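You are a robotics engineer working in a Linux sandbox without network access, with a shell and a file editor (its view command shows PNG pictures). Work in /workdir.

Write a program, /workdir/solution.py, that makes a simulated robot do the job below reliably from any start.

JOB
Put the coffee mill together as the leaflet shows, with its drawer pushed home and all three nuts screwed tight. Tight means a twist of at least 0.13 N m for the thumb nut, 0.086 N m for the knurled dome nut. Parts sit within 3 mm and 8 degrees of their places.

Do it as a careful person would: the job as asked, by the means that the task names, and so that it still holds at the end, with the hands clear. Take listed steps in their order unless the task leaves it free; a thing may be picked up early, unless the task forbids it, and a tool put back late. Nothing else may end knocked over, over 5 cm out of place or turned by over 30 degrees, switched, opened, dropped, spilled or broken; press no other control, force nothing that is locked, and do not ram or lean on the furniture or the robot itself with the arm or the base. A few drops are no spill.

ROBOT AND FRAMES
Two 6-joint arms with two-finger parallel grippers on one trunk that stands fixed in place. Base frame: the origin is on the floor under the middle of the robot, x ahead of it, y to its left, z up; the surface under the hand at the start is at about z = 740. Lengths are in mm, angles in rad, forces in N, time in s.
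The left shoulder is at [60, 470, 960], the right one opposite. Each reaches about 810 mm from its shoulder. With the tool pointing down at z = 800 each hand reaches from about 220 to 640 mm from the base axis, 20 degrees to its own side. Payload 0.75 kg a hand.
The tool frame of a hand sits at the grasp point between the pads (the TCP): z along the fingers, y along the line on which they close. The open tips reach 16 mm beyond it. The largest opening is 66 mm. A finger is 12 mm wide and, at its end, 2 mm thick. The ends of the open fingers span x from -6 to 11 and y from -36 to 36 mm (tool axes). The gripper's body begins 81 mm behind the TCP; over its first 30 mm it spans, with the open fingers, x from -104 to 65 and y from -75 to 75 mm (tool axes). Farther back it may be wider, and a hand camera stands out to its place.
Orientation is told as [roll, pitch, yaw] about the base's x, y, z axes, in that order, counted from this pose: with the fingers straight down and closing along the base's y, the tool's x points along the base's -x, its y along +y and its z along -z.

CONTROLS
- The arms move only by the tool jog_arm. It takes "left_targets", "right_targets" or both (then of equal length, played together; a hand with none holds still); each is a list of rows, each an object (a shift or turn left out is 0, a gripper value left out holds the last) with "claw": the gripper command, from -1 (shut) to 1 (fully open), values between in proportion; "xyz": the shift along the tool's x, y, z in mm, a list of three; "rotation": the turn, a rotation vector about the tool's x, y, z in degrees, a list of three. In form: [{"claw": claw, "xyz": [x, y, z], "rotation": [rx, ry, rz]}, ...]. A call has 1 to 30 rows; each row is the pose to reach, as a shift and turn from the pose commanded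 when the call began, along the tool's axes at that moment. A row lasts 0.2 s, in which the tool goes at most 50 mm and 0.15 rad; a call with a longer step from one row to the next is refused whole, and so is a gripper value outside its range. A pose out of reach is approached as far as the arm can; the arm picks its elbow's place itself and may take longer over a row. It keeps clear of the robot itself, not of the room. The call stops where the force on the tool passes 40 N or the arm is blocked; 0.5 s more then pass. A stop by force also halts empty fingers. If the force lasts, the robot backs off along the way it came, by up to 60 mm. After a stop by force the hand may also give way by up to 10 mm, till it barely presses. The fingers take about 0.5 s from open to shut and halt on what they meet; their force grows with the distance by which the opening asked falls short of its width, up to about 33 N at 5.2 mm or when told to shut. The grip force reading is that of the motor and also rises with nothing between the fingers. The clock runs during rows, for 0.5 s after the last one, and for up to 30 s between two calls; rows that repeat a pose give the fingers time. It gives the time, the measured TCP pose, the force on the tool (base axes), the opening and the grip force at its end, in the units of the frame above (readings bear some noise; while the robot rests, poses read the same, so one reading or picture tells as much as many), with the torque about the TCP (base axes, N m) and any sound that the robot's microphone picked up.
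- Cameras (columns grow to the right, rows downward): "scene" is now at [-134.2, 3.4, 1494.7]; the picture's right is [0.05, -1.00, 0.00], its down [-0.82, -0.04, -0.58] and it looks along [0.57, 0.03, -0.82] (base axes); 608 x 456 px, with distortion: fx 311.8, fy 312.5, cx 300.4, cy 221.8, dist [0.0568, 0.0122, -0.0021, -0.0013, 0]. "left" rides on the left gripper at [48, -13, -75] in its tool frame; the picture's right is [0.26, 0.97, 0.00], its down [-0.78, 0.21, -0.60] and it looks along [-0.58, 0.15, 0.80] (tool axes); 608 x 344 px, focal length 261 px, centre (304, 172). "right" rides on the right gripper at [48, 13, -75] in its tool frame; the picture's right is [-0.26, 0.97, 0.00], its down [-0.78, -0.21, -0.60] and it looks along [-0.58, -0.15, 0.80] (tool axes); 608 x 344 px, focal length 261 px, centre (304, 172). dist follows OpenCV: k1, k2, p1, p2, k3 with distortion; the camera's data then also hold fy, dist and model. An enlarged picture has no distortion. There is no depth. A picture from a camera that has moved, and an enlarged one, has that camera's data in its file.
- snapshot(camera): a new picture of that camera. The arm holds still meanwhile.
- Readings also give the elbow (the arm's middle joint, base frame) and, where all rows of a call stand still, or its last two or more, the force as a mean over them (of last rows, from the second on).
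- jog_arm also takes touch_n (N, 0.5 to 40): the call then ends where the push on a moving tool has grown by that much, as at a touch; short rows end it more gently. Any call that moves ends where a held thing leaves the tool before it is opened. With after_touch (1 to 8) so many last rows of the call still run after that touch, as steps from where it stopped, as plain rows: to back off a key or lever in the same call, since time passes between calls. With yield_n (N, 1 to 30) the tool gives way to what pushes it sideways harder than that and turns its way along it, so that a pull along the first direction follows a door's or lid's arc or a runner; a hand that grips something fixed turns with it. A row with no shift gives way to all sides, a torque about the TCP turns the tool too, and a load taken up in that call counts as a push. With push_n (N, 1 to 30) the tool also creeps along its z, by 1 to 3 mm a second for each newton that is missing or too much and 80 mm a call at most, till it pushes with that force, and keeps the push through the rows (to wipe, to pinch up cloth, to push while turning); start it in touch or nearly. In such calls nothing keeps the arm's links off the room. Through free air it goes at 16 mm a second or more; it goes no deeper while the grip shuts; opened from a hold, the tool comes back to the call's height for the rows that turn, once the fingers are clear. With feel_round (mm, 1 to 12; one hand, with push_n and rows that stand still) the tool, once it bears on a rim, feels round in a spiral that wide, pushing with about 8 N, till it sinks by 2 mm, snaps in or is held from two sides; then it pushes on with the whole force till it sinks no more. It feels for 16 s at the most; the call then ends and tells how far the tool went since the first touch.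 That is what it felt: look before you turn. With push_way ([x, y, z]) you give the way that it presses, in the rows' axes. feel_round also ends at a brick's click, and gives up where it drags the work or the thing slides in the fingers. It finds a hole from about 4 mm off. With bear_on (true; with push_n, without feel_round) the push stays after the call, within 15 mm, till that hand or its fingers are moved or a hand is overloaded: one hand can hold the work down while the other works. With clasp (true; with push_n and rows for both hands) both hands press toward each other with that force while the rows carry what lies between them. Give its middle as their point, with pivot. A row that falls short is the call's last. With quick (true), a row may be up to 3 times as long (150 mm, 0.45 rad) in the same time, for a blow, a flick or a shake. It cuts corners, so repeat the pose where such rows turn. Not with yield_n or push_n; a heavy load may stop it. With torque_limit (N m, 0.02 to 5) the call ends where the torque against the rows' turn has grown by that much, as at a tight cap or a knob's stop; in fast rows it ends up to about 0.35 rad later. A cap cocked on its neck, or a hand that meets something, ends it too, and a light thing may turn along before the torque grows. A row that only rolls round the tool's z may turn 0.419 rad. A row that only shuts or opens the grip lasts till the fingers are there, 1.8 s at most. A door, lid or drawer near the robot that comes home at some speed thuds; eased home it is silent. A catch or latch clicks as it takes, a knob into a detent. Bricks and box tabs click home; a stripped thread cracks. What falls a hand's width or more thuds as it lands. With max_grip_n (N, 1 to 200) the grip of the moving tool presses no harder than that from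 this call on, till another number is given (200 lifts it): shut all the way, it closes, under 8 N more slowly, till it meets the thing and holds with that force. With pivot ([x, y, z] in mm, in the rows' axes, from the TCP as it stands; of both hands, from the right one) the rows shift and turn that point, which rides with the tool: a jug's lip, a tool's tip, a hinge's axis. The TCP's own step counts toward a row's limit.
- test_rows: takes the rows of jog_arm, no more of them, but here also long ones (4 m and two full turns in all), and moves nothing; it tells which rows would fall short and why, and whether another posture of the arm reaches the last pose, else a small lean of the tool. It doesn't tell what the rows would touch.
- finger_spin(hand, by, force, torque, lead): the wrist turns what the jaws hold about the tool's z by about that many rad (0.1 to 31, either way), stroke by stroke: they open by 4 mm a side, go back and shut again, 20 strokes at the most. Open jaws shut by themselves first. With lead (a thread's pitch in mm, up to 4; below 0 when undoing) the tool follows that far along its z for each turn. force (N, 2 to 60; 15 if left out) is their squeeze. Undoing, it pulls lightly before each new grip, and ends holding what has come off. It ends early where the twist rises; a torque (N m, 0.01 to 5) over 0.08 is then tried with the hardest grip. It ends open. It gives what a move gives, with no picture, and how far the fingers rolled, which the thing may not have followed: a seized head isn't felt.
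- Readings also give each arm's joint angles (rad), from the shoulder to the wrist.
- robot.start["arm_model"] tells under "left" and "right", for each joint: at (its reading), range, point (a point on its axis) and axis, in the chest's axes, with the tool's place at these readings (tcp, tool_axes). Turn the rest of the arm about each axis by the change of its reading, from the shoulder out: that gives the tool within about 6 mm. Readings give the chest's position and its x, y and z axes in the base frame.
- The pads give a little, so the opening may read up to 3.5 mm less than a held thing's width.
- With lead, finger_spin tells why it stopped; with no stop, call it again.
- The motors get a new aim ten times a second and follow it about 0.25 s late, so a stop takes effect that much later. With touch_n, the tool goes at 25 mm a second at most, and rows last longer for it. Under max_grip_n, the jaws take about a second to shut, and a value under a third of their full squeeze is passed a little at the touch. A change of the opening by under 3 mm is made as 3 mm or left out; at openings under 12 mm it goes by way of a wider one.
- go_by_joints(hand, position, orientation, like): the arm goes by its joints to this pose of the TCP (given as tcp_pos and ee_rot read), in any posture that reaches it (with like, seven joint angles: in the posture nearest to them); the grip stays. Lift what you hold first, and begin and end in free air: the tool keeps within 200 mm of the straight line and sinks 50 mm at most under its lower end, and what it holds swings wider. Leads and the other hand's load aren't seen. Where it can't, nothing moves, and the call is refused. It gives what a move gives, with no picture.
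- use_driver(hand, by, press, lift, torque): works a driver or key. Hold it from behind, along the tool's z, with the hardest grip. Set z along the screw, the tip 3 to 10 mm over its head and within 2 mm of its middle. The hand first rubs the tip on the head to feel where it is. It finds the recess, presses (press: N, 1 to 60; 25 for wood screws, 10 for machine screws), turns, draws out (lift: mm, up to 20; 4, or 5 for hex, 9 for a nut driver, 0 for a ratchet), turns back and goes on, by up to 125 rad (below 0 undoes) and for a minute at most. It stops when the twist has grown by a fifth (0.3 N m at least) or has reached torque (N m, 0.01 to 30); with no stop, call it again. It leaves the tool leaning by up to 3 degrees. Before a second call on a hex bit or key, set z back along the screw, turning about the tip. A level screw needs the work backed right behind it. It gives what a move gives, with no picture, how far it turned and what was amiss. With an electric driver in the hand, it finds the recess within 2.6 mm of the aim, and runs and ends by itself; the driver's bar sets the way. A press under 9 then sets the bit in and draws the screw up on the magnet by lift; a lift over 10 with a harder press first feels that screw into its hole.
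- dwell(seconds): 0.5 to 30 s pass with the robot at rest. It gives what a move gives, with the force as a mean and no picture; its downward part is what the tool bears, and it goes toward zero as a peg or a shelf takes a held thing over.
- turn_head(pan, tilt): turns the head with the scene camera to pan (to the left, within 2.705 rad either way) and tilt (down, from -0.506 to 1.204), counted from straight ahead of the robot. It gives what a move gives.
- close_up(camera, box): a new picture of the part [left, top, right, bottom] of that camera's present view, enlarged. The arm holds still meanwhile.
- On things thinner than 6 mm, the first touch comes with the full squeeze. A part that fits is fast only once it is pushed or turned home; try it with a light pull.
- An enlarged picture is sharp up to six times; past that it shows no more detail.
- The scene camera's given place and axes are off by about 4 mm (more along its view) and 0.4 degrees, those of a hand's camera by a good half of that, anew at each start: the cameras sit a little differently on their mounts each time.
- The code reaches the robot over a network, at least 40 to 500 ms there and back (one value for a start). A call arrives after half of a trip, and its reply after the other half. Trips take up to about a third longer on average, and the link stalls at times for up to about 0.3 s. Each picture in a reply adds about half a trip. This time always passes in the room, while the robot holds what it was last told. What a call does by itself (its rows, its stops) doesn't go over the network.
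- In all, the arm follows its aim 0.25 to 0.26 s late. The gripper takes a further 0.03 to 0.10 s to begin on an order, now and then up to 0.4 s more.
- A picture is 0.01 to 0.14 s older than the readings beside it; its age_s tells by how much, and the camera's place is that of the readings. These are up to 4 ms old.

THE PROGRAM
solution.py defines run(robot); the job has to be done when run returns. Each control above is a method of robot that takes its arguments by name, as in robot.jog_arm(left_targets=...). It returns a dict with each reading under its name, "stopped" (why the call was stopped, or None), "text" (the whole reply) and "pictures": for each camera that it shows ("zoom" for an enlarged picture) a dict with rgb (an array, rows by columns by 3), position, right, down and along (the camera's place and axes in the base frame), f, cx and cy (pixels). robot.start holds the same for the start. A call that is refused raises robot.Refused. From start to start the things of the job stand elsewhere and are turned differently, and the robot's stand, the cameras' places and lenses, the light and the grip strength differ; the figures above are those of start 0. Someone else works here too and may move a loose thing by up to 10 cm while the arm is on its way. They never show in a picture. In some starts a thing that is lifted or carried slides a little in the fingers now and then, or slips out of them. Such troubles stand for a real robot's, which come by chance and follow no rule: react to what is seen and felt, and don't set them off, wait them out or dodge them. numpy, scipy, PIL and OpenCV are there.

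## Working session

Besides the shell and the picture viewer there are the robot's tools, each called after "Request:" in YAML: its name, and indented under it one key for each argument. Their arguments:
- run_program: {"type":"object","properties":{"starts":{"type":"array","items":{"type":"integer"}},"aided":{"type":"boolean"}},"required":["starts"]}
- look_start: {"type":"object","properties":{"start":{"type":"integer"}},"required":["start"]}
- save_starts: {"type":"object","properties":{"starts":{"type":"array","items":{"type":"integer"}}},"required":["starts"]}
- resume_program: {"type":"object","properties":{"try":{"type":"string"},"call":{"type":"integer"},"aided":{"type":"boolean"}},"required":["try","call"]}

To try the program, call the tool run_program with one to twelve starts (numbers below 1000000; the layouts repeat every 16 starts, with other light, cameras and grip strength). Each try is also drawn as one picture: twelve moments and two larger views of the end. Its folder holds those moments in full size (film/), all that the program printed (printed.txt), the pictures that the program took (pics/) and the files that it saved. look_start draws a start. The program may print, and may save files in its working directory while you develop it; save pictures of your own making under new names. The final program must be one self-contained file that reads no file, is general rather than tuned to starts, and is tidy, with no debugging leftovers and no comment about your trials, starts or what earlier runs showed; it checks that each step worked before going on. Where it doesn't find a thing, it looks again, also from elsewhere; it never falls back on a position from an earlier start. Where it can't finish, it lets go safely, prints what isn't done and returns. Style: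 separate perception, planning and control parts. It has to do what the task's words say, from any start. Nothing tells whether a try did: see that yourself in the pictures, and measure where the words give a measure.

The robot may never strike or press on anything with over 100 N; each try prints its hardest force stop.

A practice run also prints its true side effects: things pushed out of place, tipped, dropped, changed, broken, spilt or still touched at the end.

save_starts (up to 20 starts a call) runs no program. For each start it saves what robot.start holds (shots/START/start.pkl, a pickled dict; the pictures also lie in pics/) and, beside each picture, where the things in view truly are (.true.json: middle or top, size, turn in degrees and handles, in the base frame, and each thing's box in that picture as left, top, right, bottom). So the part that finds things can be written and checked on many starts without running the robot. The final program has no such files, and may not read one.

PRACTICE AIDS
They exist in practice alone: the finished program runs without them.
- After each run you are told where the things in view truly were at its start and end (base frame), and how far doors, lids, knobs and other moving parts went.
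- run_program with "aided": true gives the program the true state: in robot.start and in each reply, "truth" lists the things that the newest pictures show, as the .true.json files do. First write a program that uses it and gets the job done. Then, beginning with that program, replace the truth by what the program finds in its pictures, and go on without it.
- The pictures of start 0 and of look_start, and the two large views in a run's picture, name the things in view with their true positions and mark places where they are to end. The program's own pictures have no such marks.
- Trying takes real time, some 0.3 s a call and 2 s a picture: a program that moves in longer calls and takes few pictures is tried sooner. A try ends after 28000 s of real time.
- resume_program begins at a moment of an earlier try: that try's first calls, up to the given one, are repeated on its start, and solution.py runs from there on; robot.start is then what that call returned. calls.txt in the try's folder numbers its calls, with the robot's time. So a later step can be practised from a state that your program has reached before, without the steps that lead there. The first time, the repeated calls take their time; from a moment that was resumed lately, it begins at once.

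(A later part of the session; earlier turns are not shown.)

Request:
run_program:
  starts: [43,75,91,123,139,187,235,1,4,6,7,15]
  aided: true

```text
start 43: the program ran to its end; ended at 72 s after 33 calls; force stops 0; side effects: none; picture: runs/059_start43/film.png
truly, at the start (base frame, mm): coffee mill box middle [566.0, 5.0, 791.0], turned 82.0 degrees; mill drawer middle [432.0, 261.0, 769.0], turned -48.0 degrees; ring burr middle [567.0, 301.0, 760.0], turned -86.0 degrees; burr spindle middle [626.0, 151.0, 804.0], turned -91.0 degrees; mill hopper middle [605.0, -205.0, 776.0], turned -90.0 degrees; mill crank middle [408.0, -300.0, 765.0], turned 55.0 degrees; thumb nut middle [534.0, -148.0, 758.0], turned 108.0 degrees; thumb nut middle [600.0, -331.0, 748.0], turned 16.0 degrees; knurled dome nut middle [546.0, -337.0, 750.0], turned 88.0 degrees; burr board middle [557.0, 198.0, 752.0], turned -91.0 degrees
truly, at the end (base frame, mm): coffee mill box middle [295.0, -74.0, 791.0], turned 179.0 degrees; mill drawer middle [432.0, 261.0, 769.0], turned -48.0 degrees; ring burr middle [567.0, 301.0, 760.0], turned -86.0 degrees; burr spindle middle [626.0, 151.0, 804.0], turned -91.0 degrees; mill hopper middle [605.0, -205.0, 776.0], turned -90.0 degrees; mill crank middle [408.0, -300.0, 765.0], turned 55.0 degrees; thumb nut middle [600.0, -331.0, 748.0], turned 16.0 degrees; knurled dome nut middle [546.0, -337.0, 750.0], turned 88.0 degrees; hopper board middle [545.0, -205.0, 745.0], turned -90.0 degrees; burr board middle [557.0, 198.0, 752.0], turned -91.0 degrees

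start 75: the program ran to its end; ended at 86 s after 43 calls; force stops 0; side effects: none; picture: runs/059_start75/film.png
truly, at the start (base frame, mm): coffee mill box middle [566.0, 5.0, 791.0], turned 82.0 degrees; mill drawer middle [432.0, 261.0, 769.0], turned -48.0 degrees; ring burr middle [567.0, 301.0, 760.0], turned -86.0 degrees; burr spindle middle [626.0, 151.0, 804.0], turned -91.0 degrees; mill hopper middle [605.0, -205.0, 776.0], turned -90.0 degrees; mill crank middle [408.0, -300.0, 765.0], turned 55.0 degrees; thumb nut middle [534.0, -148.0, 758.0], turned 108.0 degrees; thumb nut middle [600.0, -331.0, 748.0], turned 16.0 degrees; knurled dome nut middle [546.0, -337.0, 750.0], turned 88.0 degrees; burr board middle [557.0, 198.0, 752.0], turned -91.0 degrees; hopper board middle [545.0, -205.0, 745.0], turned -90.0 degrees
truly, at the end (base frame, mm): coffee mill box middle [301.0, -77.0, 791.0], turned 176.0 degrees; mill drawer middle [432.0, 261.0, 769.0], turned -48.0 degrees; ring burr middle [567.0, 301.0, 760.0], turned -86.0 degrees; burr spindle middle [626.0, 151.0, 804.0], turned -91.0 degrees; mill hopper middle [605.0, -205.0, 776.0], turned -90.0 degrees; mill crank middle [408.0, -300.0, 765.0], turned 55.0 degrees; thumb nut middle [534.0, -148.0, 758.0], turned 108.0 degrees; thumb nut middle [600.0, -331.0, 748.0], turned 16.0 degrees; knurled dome nut middle [546.0, -337.0, 750.0], turned 88.0 degrees; hopper board middle [545.0, -205.0, 745.0], turned -90.0 degrees; burr board middle [557.0, 198.0, 752.0], turned -91.0 degrees

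start 91: the program ran to its end; ended at 69 s after 32 calls; force stops 0; side effects: none; picture: runs/059_start91/film.png
truly, at the start (base frame, mm): coffee mill box middle [566.0, 5.0, 791.0], turned 82.0 degrees; mill drawer middle [432.0, 261.0, 769.0], turned -48.0 degrees; ring burr middle [567.0, 301.0, 760.0], turned -86.0 degrees; burr spindle middle [626.0, 151.0, 804.0], turned -91.0 degrees; mill hopper middle [605.0, -205.0, 776.0], turned -90.0 degrees; mill crank middle [408.0, -300.0, 765.0], turned 55.0 degrees; thumb nut middle [534.0, -148.0, 758.0], turned 108.0 degrees; thumb nut middle [600.0, -331.0, 748.0], turned 16.0 degrees; knurled dome nut middle [546.0, -337.0, 750.0], turned 88.0 degrees; burr board middle [557.0, 198.0, 752.0], turned -91.0 degrees
truly, at the end (base frame, mm): coffee mill box middle [294.0, -73.0, 791.0], turned 179.0 degrees; mill drawer middle [432.0, 261.0, 769.0], turned -48.0 degrees; ring burr middle [567.0, 301.0, 760.0], turned -86.0 degrees; burr spindle middle [626.0, 151.0, 804.0], turned -91.0 degrees; mill hopper middle [605.0, -205.0, 776.0], turned -90.0 degrees; mill crank middle [408.0, -300.0, 765.0], turned 55.0 degrees; thumb nut middle [600.0, -331.0, 748.0], turned 16.0 degrees; knurled dome nut middle [546.0, -337.0, 750.0], turned 88.0 degrees; hopper board middle [545.0, -205.0, 745.0], turned -90.0 degrees; burr board middle [557.0, 198.0, 752.0], turned -91.0 degrees

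start 123: the program ran to its end; ended at 93 s after 46 calls; force stops 0; side effects: none; picture: runs/059_start123/film.png
truly, at the start (base frame, mm): coffee mill box middle [566.0, 5.0, 791.0], turned 82.0 degrees; mill drawer middle [432.0, 261.0, 769.0], turned -48.0 degrees; ring burr middle [567.0, 301.0, 760.0], turned -86.0 degrees; burr spindle middle [626.0, 151.0, 804.0], turned -91.0 degrees; mill hopper middle [605.0, -205.0, 776.0], turned -90.0 degrees; mill crank middle [408.0, -300.0, 765.0], turned 55.0 degrees; thumb nut middle [534.0, -148.0, 758.0], turned 108.0 degrees; thumb nut middle [600.0, -331.0, 748.0], turned 16.0 degrees; knurled dome nut middle [546.0, -337.0, 750.0], turned 88.0 degrees; burr board middle [557.0, 198.0, 752.0], turned -91.0 degrees
truly, at the end (base frame, mm): coffee mill box middle [303.0, -77.0, 791.0], turned 177.0 degrees; mill drawer middle [432.0, 261.0, 769.0], turned -48.0 degrees; ring burr middle [567.0, 301.0, 760.0], turned -86.0 degrees; burr spindle middle [626.0, 151.0, 804.0], turned -91.0 degrees; mill hopper middle [605.0, -205.0, 776.0], turned -90.0 degrees; mill crank middle [408.0, -300.0, 765.0], turned 55.0 degrees; thumb nut middle [534.0, -148.0, 758.0], turned 108.0 degrees; thumb nut middle [600.0, -331.0, 748.0], turned 16.0 degrees; knurled dome nut middle [546.0, -337.0, 750.0], turned 88.0 degrees; hopper board middle [545.0, -205.0, 745.0], turned -90.0 degrees; burr board middle [557.0, 198.0, 752.0], turned -91.0 degrees

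start 139: the program ran to its end; ended at 69 s after 30 calls; force stops 0; side effects: none; picture: runs/059_start139/film.png
truly, at the start (base frame, mm): coffee mill box middle [566.0, 5.0, 791.0], turned 82.0 degrees; mill drawer middle [432.0, 261.0, 769.0], turned -48.0 degrees; ring burr middle [567.0, 301.0, 760.0], turned -86.0 degrees; burr spindle middle [626.0, 151.0, 804.0], turned -91.0 degrees; mill hopper middle [605.0, -205.0, 776.0], turned -90.0 degrees; mill crank middle [408.0, -300.0, 765.0], turned 55.0 degrees; thumb nut middle [534.0, -148.0, 758.0], turned 108.0 degrees; thumb nut middle [600.0, -331.0, 748.0], turned 16.0 degrees; knurled dome nut middle [546.0, -337.0, 750.0], turned 88.0 degrees; burr board middle [557.0, 198.0, 752.0], turned -91.0 degrees; hopper board middle [545.0, -205.0, 745.0], turned -90.0 degrees
truly, at the end (base frame, mm): coffee mill box middle [296.0, -73.0, 791.0], turned 177.0 degrees; mill drawer middle [432.0, 261.0, 769.0], turned -48.0 degrees; ring burr middle [567.0, 301.0, 760.0], turned -86.0 degrees; burr spindle middle [626.0, 151.0, 804.0], turned -91.0 degrees; mill hopper middle [605.0, -205.0, 776.0], turned -90.0 degrees; mill crank middle [408.0, -300.0, 765.0], turned 55.0 degrees; thumb nut middle [600.0, -331.0, 748.0], turned 16.0 degrees; knurled dome nut middle [546.0, -337.0, 750.0], turned 88.0 degrees; hopper board middle [545.0, -205.0, 745.0], turned -90.0 degrees; burr board middle [557.0, 198.0, 752.0], turned -91.0 degrees

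start 187: the program ran to its end; ended at 101 s after 43 calls; force stops 0; side effects: none; picture: runs/059_start187/film.png
truly, at the start (base frame, mm): coffee mill box middle [566.0, 5.0, 791.0], turned 82.0 degrees; mill drawer middle [432.0, 261.0, 769.0], turned -48.0 degrees; ring burr middle [567.0, 301.0, 760.0], turned -86.0 degrees; burr spindle middle [626.0, 151.0, 804.0], turned -91.0 degrees; mill hopper middle [605.0, -205.0, 776.0], turned -90.0 degrees; mill crank middle [408.0, -300.0, 765.0], turned 55.0 degrees; thumb nut middle [534.0, -148.0, 758.0], turned 108.0 degrees; thumb nut middle [600.0, -331.0, 748.0], turned 16.0 degrees; knurled dome nut middle [546.0, -337.0, 750.0], turned 88.0 degrees; burr board middle [557.0, 198.0, 752.0], turned -91.0 degrees; hopper board middle [545.0, -205.0, 745.0], turned -90.0 degrees
truly, at the end (base frame, mm): coffee mill box middle [297.0, -75.0, 791.0], turned 178.0 degrees; mill drawer middle [432.0, 261.0, 769.0], turned -48.0 degrees; ring burr middle [567.0, 301.0, 760.0], turned -86.0 degrees; burr spindle middle [626.0, 151.0, 804.0], turned -91.0 degrees; mill hopper middle [605.0, -205.0, 776.0], turned -90.0 degrees; mill crank middle [408.0, -300.0, 765.0], turned 55.0 degrees; hopper board middle [545.0, -205.0, 745.0], turned -90.0 degrees; burr board middle [557.0, 198.0, 752.0], turned -91.0 degrees

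start 235: the program ran to its end; ended at 84 s after 45 calls; force stops 0; side effects: none; picture: runs/059_start235/film.png
truly, at the start (base frame, mm): coffee mill box middle [566.0, 6.0, 791.0], turned 82.0 degrees; mill drawer middle [432.0, 261.0, 769.0], turned -48.0 degrees; ring burr middle [567.0, 301.0, 760.0], turned -86.0 degrees; burr spindle middle [626.0, 151.0, 804.0], turned -91.0 degrees; mill hopper middle [605.0, -205.0, 776.0], turned -90.0 degrees; mill crank middle [408.0, -299.0, 765.0], turned 55.0 degrees; thumb nut middle [534.0, -148.0, 758.0], turned 108.0 degrees; thumb nut middle [600.0, -331.0, 748.0], turned 17.0 degrees; knurled dome nut middle [546.0, -337.0, 750.0], turned 88.0 degrees; hopper board middle [545.0, -205.0, 745.0], turned -90.0 degrees; burr board middle [557.0, 198.0, 752.0], turned -91.0 degrees
truly, at the end (base frame, mm): coffee mill box middle [296.0, -75.0, 791.0], turned 180.0 degrees; mill drawer middle [432.0, 261.0, 769.0], turned -48.0 degrees; ring burr middle [567.0, 301.0, 760.0], turned -86.0 degrees; burr spindle middle [626.0, 151.0, 804.0], turned -91.0 degrees; mill hopper middle [605.0, -205.0, 776.0], turned -90.0 degrees; mill crank middle [408.0, -299.0, 765.0], turned 55.0 degrees; thumb nut middle [534.0, -148.0, 758.0], turned 108.0 degrees; thumb nut middle [600.0, -331.0, 748.0], turned 17.0 degrees; knurled dome nut middle [546.0, -337.0, 750.0], turned 88.0 degrees; hopper board middle [545.0, -205.0, 745.0], turned -90.0 degrees; burr board middle [557.0, 198.0, 752.0], turned -91.0 degrees

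start 1: the program ran to its end; ended at 92 s after 49 calls; force stops 0; side effects: none; picture: runs/059_start1/film.png
truly, at the start (base frame, mm): coffee mill box middle [585.0, 14.0, 791.0], turned 80.0 degrees; mill drawer middle [500.0, 296.0, 769.0], turned 143.0 degrees; ring burr middle [492.0, 176.0, 762.0], turned -5.0 degrees; burr spindle middle [667.0, 184.0, 804.0], turned -90.0 degrees; mill hopper middle [655.0, -205.0, 776.0], turned -90.0 degrees; mill crank middle [423.0, -264.0, 758.0], turned 24.0 degrees; thumb nut middle [553.0, -165.0, 758.0], turned -104.0 degrees; thumb nut middle [494.0, -156.0, 758.0], turned 69.0 degrees; knurled dome nut middle [576.0, -355.0, 750.0], turned -166.0 degrees; burr board middle [597.0, 229.0, 752.0], turned -90.0 degrees
truly, at the end (base frame, mm): coffee mill box middle [293.0, -77.0, 791.0], turned 179.0 degrees; mill drawer middle [500.0, 296.0, 769.0], turned 143.0 degrees; ring burr middle [492.0, 176.0, 762.0], turned -5.0 degrees; burr spindle middle [667.0, 184.0, 804.0], turned -90.0 degrees; mill hopper middle [655.0, -205.0, 776.0], turned -90.0 degrees; mill crank middle [423.0, -264.0, 758.0], turned 24.0 degrees; thumb nut middle [553.0, -165.0, 758.0], turned -104.0 degrees; thumb nut middle [494.0, -156.0, 758.0], turned 69.0 degrees; knurled dome nut middle [576.0, -355.0, 750.0], turned -166.0 degrees; hopper board middle [595.0, -205.0, 745.0], turned -90.0 degrees; burr board middle [597.0, 229.0, 752.0], turned -90.0 degrees

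start 4: the program ran to its end; ended at 79 s after 34 calls; force stops 0; side effects: none; picture: runs/059_start4/film.png
truly, at the start (base frame, mm): coffee mill box middle [525.0, 17.0, 791.0], turned -79.0 degrees; mill drawer middle [474.0, 335.0, 767.0], turned -109.0 degrees; ring burr middle [447.0, 147.0, 762.0], turned 16.0 degrees; burr spindle middle [620.0, 181.0, 804.0], turned -89.0 degrees; mill hopper middle [621.0, -198.0, 776.0], turned -89.0 degrees; mill crank middle [433.0, -246.0, 768.0], turned -46.0 degrees; thumb nut middle [442.0, -136.0, 758.0], turned -4.0 degrees; thumb nut middle [533.0, -209.0, 758.0], turned -153.0 degrees; knurled dome nut middle [445.0, -335.0, 750.0], turned -177.0 degrees; burr board middle [549.0, 224.0, 752.0], turned -89.0 degrees; hopper board middle [561.0, -199.0, 745.0], turned -89.0 degrees
truly, at the end (base frame, mm): coffee mill box middle [299.0, -79.0, 791.0], turned -178.0 degrees; mill drawer middle [474.0, 335.0, 767.0], turned -109.0 degrees; ring burr middle [447.0, 147.0, 762.0], turned 16.0 degrees; burr spindle middle [620.0, 181.0, 804.0], turned -89.0 degrees; mill hopper middle [621.0, -198.0, 776.0], turned -89.0 degrees; mill crank middle [433.0, -246.0, 768.0], turned -46.0 degrees; thumb nut middle [442.0, -136.0, 758.0], turned -4.0 degrees; thumb nut middle [533.0, -209.0, 758.0], turned -153.0 degrees; knurled dome nut middle [445.0, -335.0, 750.0], turned -177.0 degrees; hopper board middle [561.0, -199.0, 745.0], turned -89.0 degrees; burr board middle [549.0, 224.0, 752.0], turned -89.0 degrees

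start 6: the program ran to its end; ended at 74 s after 31 calls; force stops 0; side effects: none; picture: runs/059_start6/film.png
truly, at the start (base frame, mm): coffee mill box middle [520.0, 8.0, 791.0], turned -92.0 degrees; mill drawer middle [459.0, 285.0, 769.0], turned -27.0 degrees; ring burr middle [562.0, 181.0, 762.0], turned 32.0 degrees; burr spindle middle [626.0, 194.0, 804.0], turned -86.0 degrees; mill hopper middle [613.0, -192.0, 776.0], turned 100.0 degrees; mill crank middle [472.0, -266.0, 768.0], turned 86.0 degrees; thumb nut middle [521.0, -129.0, 758.0], turned 50.0 degrees; thumb nut middle [476.0, -138.0, 758.0], turned -129.0 degrees; knurled dome nut middle [401.0, -288.0, 750.0], turned 174.0 degrees; hopper board middle [545.0, -205.0, 745.0], turned -90.0 degrees; burr board middle [554.0, 235.0, 752.0], turned -86.0 degrees
truly, at the end (base frame, mm): coffee mill box middle [307.0, -76.0, 791.0], turned -178.0 degrees; mill drawer middle [459.0, 285.0, 769.0], turned -27.0 degrees; ring burr middle [562.0, 181.0, 762.0], turned 32.0 degrees; burr spindle middle [626.0, 194.0, 804.0], turned -86.0 degrees; mill hopper middle [613.0, -192.0, 776.0], turned 100.0 degrees; mill crank middle [472.0, -266.0, 768.0], turned 86.0 degrees; thumb nut middle [521.0, -129.0, 758.0], turned 50.0 degrees; thumb nut middle [476.0, -138.0, 758.0], turned -129.0 degrees; knurled dome nut middle [401.0, -288.0, 750.0], turned 174.0 degrees; hopper board middle [545.0, -205.0, 745.0], turned -90.0 degrees; burr board middle [554.0, 235.0, 752.0], turned -86.0 degrees

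start 7: the program ran to its end; ended at 77 s after 37 calls; force stops 0; side effects: none; picture: runs/059_start7/film.png
truly, at the start (base frame, mm): coffee mill box middle [496.0, 7.0, 791.0], turned 20.0 degrees; mill drawer middle [445.0, 291.0, 769.0], turned -58.0 degrees; ring burr middle [616.0, 273.0, 762.0], turned -27.0 degrees; burr spindle middle [626.0, 179.0, 804.0], turned -88.0 degrees; mill hopper middle [630.0, -248.0, 776.0], turned -92.0 degrees; mill crank middle [480.0, -226.0, 768.0], turned 20.0 degrees; thumb nut middle [536.0, -116.0, 758.0], turned 176.0 degrees; thumb nut middle [471.0, -120.0, 758.0], turned -70.0 degrees; knurled dome nut middle [459.0, -308.0, 760.0], turned 31.0 degrees; hopper board middle [545.0, -205.0, 745.0], turned -90.0 degrees; burr board middle [555.0, 221.0, 752.0], turned -88.0 degrees
truly, at the end (base frame, mm): coffee mill box middle [295.0, -74.0, 791.0], turned 174.0 degrees; mill drawer middle [445.0, 291.0, 769.0], turned -58.0 degrees; ring burr middle [616.0, 273.0, 762.0], turned -27.0 degrees; burr spindle middle [626.0, 179.0, 804.0], turned -88.0 degrees; mill hopper middle [630.0, -248.0, 776.0], turned -92.0 degrees; mill crank middle [480.0, -226.0, 768.0], turned 20.0 degrees; knurled dome nut middle [459.0, -308.0, 760.0], turned 31.0 degrees; hopper board middle [545.0, -205.0, 745.0], turned -90.0 degrees; burr board middle [555.0, 221.0, 752.0], turned -88.0 degrees

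start 15: the program ran to its end; ended at 92 s after 51 calls; force stops 0; side effects: none; picture: runs/059_start15/film.png
truly, at the start (base frame, mm): coffee mill box middle [521.0, -46.0, 791.0], turned -81.0 degrees; mill drawer middle [498.0, 248.0, 769.0], turned 162.0 degrees; ring burr middle [405.0, 142.0, 758.0], turned 163.0 degrees; burr spindle middle [611.0, 117.0, 804.0], turned -95.0 degrees; mill hopper middle [605.0, -255.0, 776.0], turned -90.0 degrees; mill crank middle [460.0, -256.0, 768.0], turned -90.0 degrees; thumb nut middle [525.0, -167.0, 758.0], turned 162.0 degrees; thumb nut middle [533.0, -216.0, 758.0], turned 41.0 degrees; knurled dome nut middle [485.0, -381.0, 750.0], turned 93.0 degrees; hopper board middle [545.0, -255.0, 745.0], turned -90.0 degrees; burr board middle [545.0, 168.0, 752.0], turned -95.0 degrees
truly, at the end (base frame, mm): coffee mill box middle [298.0, -77.0, 791.0], turned -179.0 degrees; mill drawer middle [498.0, 248.0, 769.0], turned 162.0 degrees; ring burr middle [405.0, 142.0, 758.0], turned 163.0 degrees; burr spindle middle [611.0, 117.0, 804.0], turned -95.0 degrees; mill hopper middle [605.0, -255.0, 776.0], turned -90.0 degrees; mill crank middle [460.0, -256.0, 768.0], turned -90.0 degrees; knurled dome nut middle [485.0, -381.0, 750.0], turned 93.0 degrees; hopper board middle [545.0, -255.0, 745.0], turned -90.0 degrees; burr board middle [545.0, 168.0, 752.0], turned -95.0 degrees
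```

```bash
cd /workdir; for d in runs/059_start*; do echo == $d; grep -h "box gripped\|drawn\|stopped\|STOP\|Could not" $d/log.txt $d/printed.txt | cut -c1-200; done
```

```text
== runs/059_start1
  box gripped 2.5600000000000005 40 47.1 [ 0.26 -0.47 -1.15  0.03  0.1   0.09]
  drawn [ 6.74  4.38  0.5  -0.07 -0.3   1.18] [  8.3 -10.5 -10. ] 47.1
  drawn [-9.22 -1.59  0.45  0.2  -0.29 -2.2 ] [-3.9 17.5  4.1] 47.4
  box gripped 0.0 0 47.1 [-0.38  0.15  1.07 -0.34  0.02  0.29]
  drawn [-3.07  2.25  0.01  0.3   0.29 -1.55] [-9.5 -8.4  1.8] 47.1
== runs/059_start123
  box gripped 2.44 30 48.8 [ 1.36 -0.59  0.66 -0.2  -0.06 -0.13]
  drawn [ 3.86 -2.01 -0.53  0.04 -0.53 -0.09] [  9.   10.2 -10.5] 48.5
  STOP 27 jog_arm stopped in row 6 (right hand): the held thing left the tool; the commanded pose is now the measured one
  stopped 9.0 0.0
  box gripped 0.0 0 47.2 [ 0.74  0.05 -1.18  0.13  0.02  0.17]
  drawn [-0.71  2.   -1.57  0.67  0.15 -1.05] [-6.8 20.7  2.8] 47.5
== runs/059_start139
  box gripped 2.96 35 48.7 [ 0.48 -0.48 -0.87 -0.3   0.24 -0.12]
  drawn [ 2.48 -2.77 -0.21 -0.24 -0.48 -0.12] [ 7.4 11.2 -9.4] 48.4
  drawn [-3.31  8.84  3.25  1.04 -0.44 -0.75] [-7.8 -8.7  2.6] 48.4
== runs/059_start15
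  box gripped 1.0 25 47.1 [ 0.51  0.09 -0.04 -0.17 -0.03 -0.1 ]
  drawn [ 1.67 -2.2   2.93  0.06  0.03 -0.67] [ 7.1 10.7 -9. ] 47.1
  drawn [-0.47  4.94  0.5   0.44 -0.67  2.22] [-4.7 -9.9  3.4] 48.7
  box gripped 0.0 0 47.1 [ 0.04  0.42 -0.39 -0.42  0.14 -0.01]
  drawn [ 0.12  1.2  -0.35  0.18 -0.25  0.95] [ 6.  13.1 -5.4] 47.1
== runs/059_start187
  box gripped 2.96 35 48.2 [ 0.94  0.21  0.36 -0.16  0.21 -0.33]
  drawn [ 4.78 -1.95 -0.57  0.1  -0.44  0.11] [  9.5   9.8 -10.5] 48.2
  STOP 28 jog_arm stopped in row 15 (right hand): the held thing left the tool; the commanded pose is now the measured one
  stopped 10.5 0.0
  box gripped 0.0 0 47.2 [-0.11 -0.93 -0.08  0.17 -0.14 -0.16]
  drawn [-6.1   6.53 -0.17  0.49  0.23 -0.22] [ 2.6 12.3 -3.8] 47.2
== runs/059_start235
  box gripped 2.44 30 48.9 [ 1.5  -0.75  0.34 -0.24  0.08 -0.08]
  drawn [ 3.39 -3.47 -0.03 -0.29 -0.33  0.2 ] [ 9.1 10.4 -7.9] 48.9
  STOP 28 jog_arm stopped in row 13 (right hand): the held thing left the tool; the commanded pose is now the measured one
  stopped 9.6 0.0
  box gripped 0.0 0 47.2 [-0.55 -0.19 -0.74 -0.13  0.01  0.4 ]
  drawn [-6.16  4.59 -0.2   0.18  0.2  -0.18] [ 5.  10.4 -2. ] 47.2
== runs/059_start4
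  box gripped 1.44 30 47.3 [ 0.27 -0.77 -0.82  0.02 -0.23  0.22]
  drawn [ 6.92  1.94 -0.26 -0.28  0.01  0.69] [  7.1 -11.5  -7.2] 47.3
  drawn [ 2.81  4.36 -0.72  0.3  -0.4   0.59] [-5.6 11.4  2.3] 47.3
== runs/059_start43
  box gripped 2.96 35 48.6 [ 1.08 -0.8  -0.48 -0.14  0.1  -0.2 ]
  drawn [ 3.82 -1.13 -0.48 -0.39 -0.1  -0.42] [  9.    9.3 -10.5] 48.2
  drawn [-5.72  6.55  1.74  0.36  0.16 -0.32] [-8.7 -7.5  2.3] 48.2
== runs/059_start6
  box gripped 1.44 30 47.2 [-0.64  0.   -0.69  0.04  0.18  0.2 ]
  drawn [ 3.93  3.86  0.63 -0.07 -0.04  0.62] [  6.6 -11.6  -8.9] 47.2
  drawn [ 7.84  3.83 -0.43 -0.07 -0.61  0.57] [-5.4  9.9  1.1] 47.4
== runs/059_start7
  box gripped 2.44 30 48.4 [-0.61  0.44 -0.86 -0.73  0.24  0.03]
  drawn [ 1.38 -1.26  0.47 -0.23  0.05 -0.86] [ 4.5 10.6 -9.3] 48.4
  drawn [ 1.37  2.99  1.26  0.06 -0.16 -1.03] [-10.8  -9.3   2.4] 49.2
== runs/059_start75
  box gripped 2.44 30 48.7 [ 1.54 -0.81  0.37 -0.19  0.09 -0.07]
  drawn [ 3.12 -2.3  -0.32  0.19 -0.51 -0.06] [ 8.7  9.8 -8.3] 48.6
  STOP 28 jog_arm stopped in row 6 (right hand): the held thing left the tool; the commanded pose is now the measured one
  stopped 9.4 0.0
  box gripped 0.0 0 47.2 [ 1.09  0.1   0.47  0.25 -0.14 -0.36]
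  drawn [-2.32  2.22 -3.98  0.76  0.27 -1.17] [-4.9 18.6  0.1] 47.7
== runs/059_start91
  box gripped 2.96 35 48.2 [ 1.15 -0.38 -0.21 -0.13  0.02 -0.07]
  drawn [ 3.22 -2.17 -0.3  -0.13 -0.45  0.07] [ 8.8  9.9 -9.7] 48.4
  drawn [-5.98  6.71  1.32  0.2  -0.04 -0.64] [-10.7  -7.6   0.1] 48.2
```

```bash
cd /workdir; sed -n 1,110p src/i_steps.py
```

```text
# =============================================================================
# Control: the steps of the job.
# =============================================================================


def get_bearings(job):
    """Measures the cameras' and joints' errors, and finds the parts and the front of the box."""
    bench = job.bench
    for hand in job.hands.values():
        hand.find_mount()
    job.look_round()
    surveyed, places, views = bench.box.pose, [], []
    for hand in job.hands.values():
        bench.box.pose = level(surveyed)
        hand.travel_to(plan_viewpoint({hand.name: hand.arm}, apply(bench.box.pose, Z * 50), 190.0, bench.room())[1], bench.room())
        view = job.sight_box(hand, 45.0, doubt([12.0, 12.0, 0.3], [0.05, 0.05, 0.7]))
        places.append(bench.box.pose)
        views.append((view, bench.box.pose))
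        job.park(hand)
    bench.box.pose = surveyed
    bench.aim_head(between(*places, 0.5))
    bench.box.pose = level(between(*places, 0.5))
    bench.survey()
    views.append((bench.plan, bench.box.pose))
    if sum(opening_shows(view, box) - opening_shows(view, box @ turn(Z, 180)) for view, box in views) < 0:
        bench.box.pose = bench.box.pose @ turn(Z, 180)


def empty_hands(job):
    for hand in job.hands.values():
        if hand.load:
            put_down(job, hand, list_rests(hand.load.kind, job.bench.room()))


def move_box(job, within=12.0):
    """Slides the empty box to where both hands reach it, with its opening to the left."""
    bench = job.bench
    for leeway in np.linspace(within, 30.0, 6):
        box = level(bench.box.pose)
        way = plan_box_way(box, Room(bench.bodies(bench.box) + bench.boards))
        miss = gap(box, way[-1])
        if length(miss[:2]) < leeway and abs(np.degrees(miss[5])) < leeway / 2:
            return
        empty_hands(job)
        name, grip, stroke = plan_box_stroke(job.arms, way, bench.room(bench.box))
        if name is None:
            raise Trouble("no hand can take the box")
        hand = job.hands[name]
        job.make_way(hand)
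        hand.travel_to(backed(box @ grip.pose, STAND_OFF), bench.room(), opening=grip.opening)
        job.sight_box(hand, 20.0)
        hand.line(backed(bench.box.pose @ grip.pose, 20.0))
        job.sight_box(hand, 6.0)
        hand.settle(backed(bench.box.pose @ grip.pose, 18.0), 1.0)
        hand.line(bench.box.pose @ grip.pose, 6.0)
        hand.settle(bench.box.pose @ grip.pose, 1.5)
        hand.grip(0.0)
        held = inverse(level(bench.box.pose)) @ hand.pose
        path = [hand.joints_for(pose @ held) for pose in stroke[1:]]
        print("  box gripped", grip.cost, round(tilt_of(hand.pose @ TOOL_DOWN)), hand.opening, g6(bench.box.pose @ grip.pose, hand.pose))  #dev
        for part in np.array_split(path, 1 + len(path) // 20):
            if hand.play(part)["stopped"]:
                print("  stopped", np.round(hand.pose[2, 3] - (level(bench.box.pose) @ held)[2, 3], 1), hand.opening)  #dev
                break
            print("  drawn", g6(hand.arm.forward(part[-1] + hand.offsets), hand.pose), hand.reading("wrist_force"), hand.opening)  #dev
        bench.box.pose = level(hand.pose @ inverse(held))
        hand.grip(grip.opening)
        hand.line(backed(hand.pose, 45.0))
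        job.sight_box(hand, 15.0)
    raise Trouble("the box does not come to its place")


def fit_drawer(job, step):
    """Slides the drawer half way in. One that has slipped out on that way is looked for anew."""
    bench, place = job.bench, step.places[0]
    bench.fitted.clear()
    move_box(job, 30.0)
    hand, _ = take(job, "drawer", [bench.box.pose @ step.short_of(place, 46.0)])
    insertion = Insertion(job, hand, step, place)
    insertion.come(shift(Z * 6.0))
    insertion.carry_out(insertion.slide_in)
    print("  drawer", g6(place, inverse(bench.box.pose) @ hand.carried), hand.reading("wrist_force"))  #dev
    insertion.let_go()


def push_drawer(job, step):
    """Pushes the drawer with a fingertip on either side of its knob, until it is seen to be home."""
    bench, hand, place = job.bench, job.hands["left"], step.places[0]
    drawer = bench.part("drawer")

    def before(pose, distance, height=0.0):
        return raised(bench.box.pose @ step.short_of(pose, distance) @ DRAWER_PUSH.pose, height)

    job.make_way(hand)
    hand.travel_to(before(drawer.pose, 45.0, 15.0), bench.room(), opening=FULL_OPENING)
    job.sight_box(hand, 15.0, without=drawer, screens=[(DRAWER, bench.box.pose @ drawer.pose)])
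    for enough, beyond in ((1.0, 3.5), (1.5, 5.5), (2.0, 7.5), (2.5, None)):
        fit = job.sight_fitted(hand, drawer, doubt([0.5, 3, 0.5], 0.5), hitches=step.hitches(place))
        print("  CHECK drawer", g6(place, fit.pose), round(fit.score, 2))  #dev
        if fit.score < 0.3:
            raise Trouble("the drawer is not in sight")
        short = step.miss(place, fit.pose)[1]
        drawer.pose = place if short < enough else step.short_of(place, short)
        if short < enough:
            return
        if beyond:
            hand.line(before(drawer.pose, 20.0), opening=DRAWER_PUSH.opening)
            hand.settle(before(drawer.pose, 16.0), 1.5)
            hand.line(before(place, 8.0), 6.0)
```

```bash
cd /workdir; grep -n -i "box" src/b_shapes.py | head -40; sed -n 60,135p src/f_plan.py; grep -n "def plan_box_stroke" -A45 src/f_plan.py
```

```text
18:def box_mesh():
110:BOX, DRAWER, RING, SPINDLE = box_mesh(), drawer_mesh(), ring_mesh(), spindle_mesh()
        return float((corners[:, 2] - self.floor(corners, border)).min())

    def depth_of(self, body):
        """How far a body lies below the top of what stands within its outline."""
        corners = apply(body[1], body[0].corners)
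        walls = ConvexHull(corners[:, :2]).equations
        within = (self.points[:, :2] @ walls[:, :2].T + walls[:, 2]).max(1) < 0.0
        return max(0.0, self.points[within, 2].max(initial=0.0) - corners[:, 2].min())

    def clearance(self, solid, pose, limit=20.0):
        corners = apply(pose, solid.corners)
        near = np.all((self.points > corners.min(0) - limit) & (self.points < corners.max(0) + limit), axis=1)
        return solid.distance(apply(inverse(pose), self.points[near]).astype(np.float32), limit)


def strain(arm, pose):
    """How awkward a pose, or each of many, is for an arm: 0 for an easy one, infinite where it is out of reach."""
    stretch = np.linalg.norm(arm.reach(pose), axis=-1)
    _, _, _, roll, bend, twist = np.moveaxis(np.abs(arm.solve(pose)), -1, 0)
    excess = np.array([(stretch - 500) / 60, (stretch - 560) / 20, (0.7 - bend) / 0.25, (twist - 2.5) / 0.4])
    beyond = (stretch > 597) | (bend < 0.3) | (bend > 2.1) | (roll > 1.7) | (twist > 2.9)
    return np.where(beyond, np.inf, (np.maximum(excess, 0.0) ** 2).sum(0))


class Grip:
    """The tool's pose in a part's frame, the width that it holds and the opening to come with."""

    def __init__(self, point, tips, azimuth, lean, width, opening, cost=0.0, middle=2.5, rest=HERE):
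        """With the part resting so, the pads meet it at point and reach down to the height tips. A lean lowers the camera's side."""
        angle, spot = np.radians(lean), apply(rest, point)
        beyond = (spot[2] - tips - 5 * abs(np.sin(angle))) / np.cos(angle)
        self.pose = inverse(rest) @ shift(spot) @ turn(Z, azimuth) @ turn(Y, -lean) @ TOOL_DOWN @ shift(-middle, 0.0, beyond - 16.0)
        self.point, self.width, self.opening, self.up = point, width, opening, rest[2, :3]
        self.cost = cost + (lean / 25) ** 2

    def narrowed(self):
        """The same grip, for a part that lies close to something."""
        grip = copy(self)
        grip.opening, grip.cost = self.width + 9.0, self.cost + 4.0
        return grip

    def holds(self, opening):
        """Whether the part is between fingers that have shut to this opening."""
        return max(self.width - 4.0, self.width / 2) < opening < self.width + 2.0


# A part is fitted with one of its GRIPS. SPARE_GRIPS only serve to put it down where or how one of those can take it.
LEANS = range(-30, 51, 5)
GRIPS = {
    "box": [Grip(apply(turn(Z, side), (way * lean / 10, 46.5, 82.5)), 76.5, side + flip, lean, 47, 63, side % 180 == 0)
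            for side in range(0, 360, 90) for flip, way in ((0, 1), (180, -1)) for lean in LEANS],
    "drawer": [Grip((0, -17, 22), 12, 90, lean, 56, 66) for lean in LEANS],
    "ring": [Grip((0, 0, 19.5), 13.5, azimuth, lean, 44, 62) for azimuth in range(30, 360, 60) for lean in LEANS],
    "spindle": [Grip((0, 0, 49), 49 - 7 * np.cos(np.radians(lean)) - 5 * np.sin(np.radians(lean)), azimuth, lean, 10, 40)
                for azimuth in range(0, 360, 15) for lean in range(0, 36, 5)],
    "hopper": [Grip((0, 0, 46.5), 37, side + off, lean, 22, 42, (off / 15) ** 2)
               for side in (90, 270) for off in (-30, -15, 0, 15, 30) for lean in LEANS if lean <= 30],
    "crank": [Grip((0, 0, 7), 2, side + off, lean, 20, 44, (off / 15) ** 2 + side / 90)
              for side in (0, 180) for off in (-30, -15, 0, 15, 30) for lean in LEANS if side == 0 or lean <= 35],
    "thumb nut": [Grip((0, 0, 10), 4, azimuth, lean, 19.5, 42) for azimuth in range(0, 360, 15) for lean in LEANS],
    "dome nut": [Grip((0, 0, 8), 2.5, azimuth, lean, 21.5, 44) for azimuth in range(0, 360, 15) for lean in LEANS]}
END_FOR_END = turn(X, 180, THUMB_NUT.middle)
SPARE_GRIPS = {
    "hopper": [Grip((0, 0, 46.5), 37, side + off, lean, 22, 42, (off / 15) ** 2)
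               for side in (90, 270) for off in (-15, 0, 15) for lean in LEANS if 30 < lean <= 60 - abs(off)],
    "thumb nut": [Grip((0, 0, 5), 5, azimuth, lean, 19.5, 42, rest=END_FOR_END)
                  for azimuth, lean in ((180, -40), (180, -45), (0, 45), (0, 50))],
    "drawer": [Grip((0, y, 22), 12, azimuth, lean, 56, 66) for y in (-17, 9, 35) for azimuth in (90, 270) for lean in LEANS]
    + [Grip((*point, 25), 18, azimuth + flip, lean, 3.8, 24, 1.5) for point, azimuth in (((0, 55), 0), ((26, 12), 90), ((-26, 12), 90))
       for flip in (0, 180) for lean in range(-30, 36, 5)],
    "crank": [Grip((80, 0, 25), 16, azimuth, lean, 23.5, 44, 1.0) for azimuth in range(0, 360, 30) for lean in LEANS]
    + [Grip((x, 0, width / 2), 4, azimuth, lean, width, width + 20, 1.0, rest=stance.pose) for x, width in ((0, 12), (40, 4.5))
       for stance in KINDS["crank"].stances[1:] for azimuth in (0, 180) for lean in range(-30, 31, 5)]}


def add_lying_grips(name, point, width):
233:def plan_box_stroke(arms, way, room):
234-    """The arm and grip that take the box farthest along a way, and the poses up to there."""
235-    best = (np.inf, None, None, None)
236-    for name, arm in arms.items():
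237-        for grip in GRIPS["box"]:
238-            tools = np.array(way) @ grip.pose
239-            worst = strain(arm, tools[0]) + 0.3 * strain(arm, backed(tools[0], STAND_OFF))
240-            jumps = np.abs(np.diff(arm.solve(tools)[:, 5])) > 1.0
241-            count = np.argmax(np.r_[False, jumps | (strain(arm, tools[1:]) > max(worst, 6.0)), True])
242-            cost = grip.cost + worst + 0.5 * (len(way) - count) + 3.0 * (count < len(way))
243-            if count > 1 and cost < best[0]:
244-                cost += crowding(room, grip, way[0] @ grip.pose)
245-                best = min(best, (cost, name, grip, way[:count]), key=lambda choice: choice[0])
246-    return best[1:]
247-
248-
249-EYE = np.array([48.0, 0.0, -75.0])
250-
251-
252-def plan_viewpoint(arms, spot, distance, room, screens=()):
253-    """The arm and pose from which a hand's camera sees, between the open fingers, round a spot that screens may hide."""
254-    def cost(choice):
255-        name, aside, lean = choice
256-        pose = pose_for(*choice)
257-        if strain(arms[name], pose) > 50 or room.clearance(bare_hand(FULL_OPENING), pose, 30.0) < 30.0:
258-            return np.inf
259-        hidden = np.zeros(len(around), bool)
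260-        for mesh, place in screens:
261-            hidden |= mesh.hides(apply(inverse(place) @ pose, EYE), apply(inverse(place), around))
262-        return strain(arms[name], pose) + abs(lean) / 20 + abs(aside) / 60 + 20.0 * hidden.mean()
263-
264-    def pose_for(name, aside, lean):
265-        facing = turn(Z, heading(spot - arms[name].shoulder) + aside)
266-        return shift(spot) @ facing @ turn(Y, -lean) @ TOOL_DOWN @ shift(distance * 0.5, 0, -distance)
267-
268-    around = spot + np.concatenate([circle(10.0, 0.0, 4), circle(25.0, 0.0, 8), circle(50.0, 0.0, 12)])
269-    best = min(product(arms, range(-120, 121, 30), range(-20, 50, 10)), key=cost)
270-    return best[0], pose_for(*best)
271-
272-
273-def plan_search(bench, guess):
274-    """The spots round which a part is looked for: where the head has seen it, behind the mill, on its lid, and all over the table."""
275-    middle, height = bench.box.middle, (TABLE_Z + BOARD_Z) / 2
276-    behind = middle + unit((middle - bench.head[:3, 3]) * [1, 1, 0]) * 110.0
277-    spots = [*([guess.middle] if guess else []), behind, *product((540.0, 320.0), (-290.0, 0.0, 290.0))]
278-    return [*(np.r_[spot[:2], height] for spot in spots), np.r_[middle[:2], TABLE_Z + LID_Z]]
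```

```bash
cd /workdir; ls runs/059_start123 runs/059_start123/pics runs/059_start123/film; cat runs/059_start123/calls.txt | cut -c1-150
```

```text
runs/059_start123:
calls.txt
film
film.png
fits
log.txt
pics
printed.txt
solution.py
t00.pkl
t01.pkl

runs/059_start123/film:
00_0s.png
01_7s.png
02_8s.png
03_23s.png
04_31s.png
05_54s.png
06_65s.png
07_72s.png
08_78s.png
09_83s.png
10_91s.png
11_93s.png

runs/059_start123/pics:
000_left.json
000_left.png
000_right.json
000_right.png
000_scene.json
000_scene.png
001_zoom.json
001_zoom.png
002_zoom.json
002_zoom.png
007_scene.json
007_scene.png
008_zoom.json
008_zoom.png
009_zoom.json
009_zoom.png
010_zoom.json
010_zoom.png
011_zoom.json
011_zoom.png
012_zoom.json
012_zoom.png
013_zoom.json
013_zoom.png
016_zoom.json
016_zoom.png
020_zoom.json
020_zoom.png
024_zoom.json
024_zoom.png
026_zoom.json
026_zoom.png
036_zoom.json
036_zoom.png
041_zoom.json
041_zoom.png
043_zoom.json
043_zoom.png
056_zoom.json
056_zoom.png
1 0.1 s close_up
2 0.5 s close_up
3 4.3 s jog_arm
4 6.8 s jog_arm
5 8.0 s turn_head
6 8.1 s snapshot
7 8.2 s close_up
8 8.3 s close_up
9 8.5 s close_up
10 8.6 s close_up
11 8.8 s close_up
12 8.9 s close_up
13 23.3 s jog_arm
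14 23.4 s close_up
15 27.1 s jog_arm
16 30.5 s jog_arm
17 30.6 s close_up
18 34.5 s jog_arm
19 53.5 s jog_arm
20 53.6 s close_up
21 55.2 s jog_arm
22 55.3 s close_up
23 56.8 s jog_arm
24 58.2 s jog_arm
25 59.2 s jog_arm
26 63.0 s jog_arm
27 65.4 s jog_arm
28 66.7 s jog_arm
29 67.8 s jog_arm
30 67.9 s close_up
31 72.1 s jog_arm
32 78.0 s jog_arm
33 78.1 s close_up
34 79.5 s jog_arm
35 79.6 s close_up
36 81.0 s jog_arm
37 82.2 s jog_arm
38 83.4 s jog_arm
39 84.6 s jog_arm
40 85.8 s jog_arm
41 87.0 s jog_arm
42 88.0 s jog_arm
43 91.0 s jog_arm
44 91.8 s jog_arm
45 93.2 s jog_arm
46 93.3 s close_up
```

```bash
cd /workdir; sed -n 10,40p src/b_shapes.py; python3 mont.py /tmp/m.png 2 1.0 runs/059_start123/film/05_54s.png runs/059_start123/film/06_65s.png runs/059_start123/pics/020_zoom.png runs/059_start123/pics/024_zoom.png
```

```text
ROUND = np.arange(0.0, 360.0, 15.0)

LID_Z = 86.0
POCKET_Z = 74.0
STUD_XY = 52.0
STUD_TOP = 102.7


def box_mesh():
    """The drawer's opening faces -y."""
    angles = [30, 45, 90, 135, 150, 210, 225, 270, 315, 330]
    lid = capped(polygon(140, 4, POCKET_Z + 0.6, angles), polygon(140, 4, LID_Z - 0.1, angles),
                 polygon(45.9, 6, LID_Z, angles), polygon(45.9, 6, POCKET_Z + 0.7, angles))
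    walls = [block((-60, -29.2), (-60, 60), (9.5, 42.5)), block((29.2, 60), (-60, 60), (9.5, 42.5)),
             block((-29.2, 29.2), (30, 60), (9.5, 42.5)), block((-60, 60), (-60, 60), (42.5, POCKET_Z - 2))]
    stud = lathe([(2.8, LID_Z), (2.8, STUD_TOP - 1), (1.8, STUD_TOP)], 16)
    floor = POCKET_Z + 0.7
    washer = lathe([(16.1, floor), (16.1, floor + 0.1), (6.9, floor + 0.1), (6.9, floor)], hollow=True)
    bore = lathe([(4.6, floor), (4.6, floor + 0.1), (4.4, floor + 0.1), (4.4, floor)], hollow=True)
    return Mesh(lid, block((-70, 70), (-70, 70), (0, 9.2)), *walls, washer, bore,
                block((-25, 25), (-60.3, -60), (54.2, 66)),
                *(stud + [side * STUD_XY, side * STUD_XY, 0] for side in (1, -1)))


def drawer_mesh():
    """The knob points to -y."""
    outside, inside = ((-28, 28), (-31.6, 57)), ((-24.2, 24.2), (-32.1, 53.2))
    tray = capped(rectangle(*outside, 0), rectangle(*outside, 30.5), rectangle(*inside, 30.5), rectangle(*inside, 3.9))
    knob = lathe([(5, 0), (5, 4.9), (7.9, 4.9), (7.9, 16.1), (5, 19)], 20)
    return Mesh(tray, block((-29, 29), (-38, -31.6), (0.8, 38.2)), apply(shift(0, -38, 19.9) @ turn(X, 90), knob))
```

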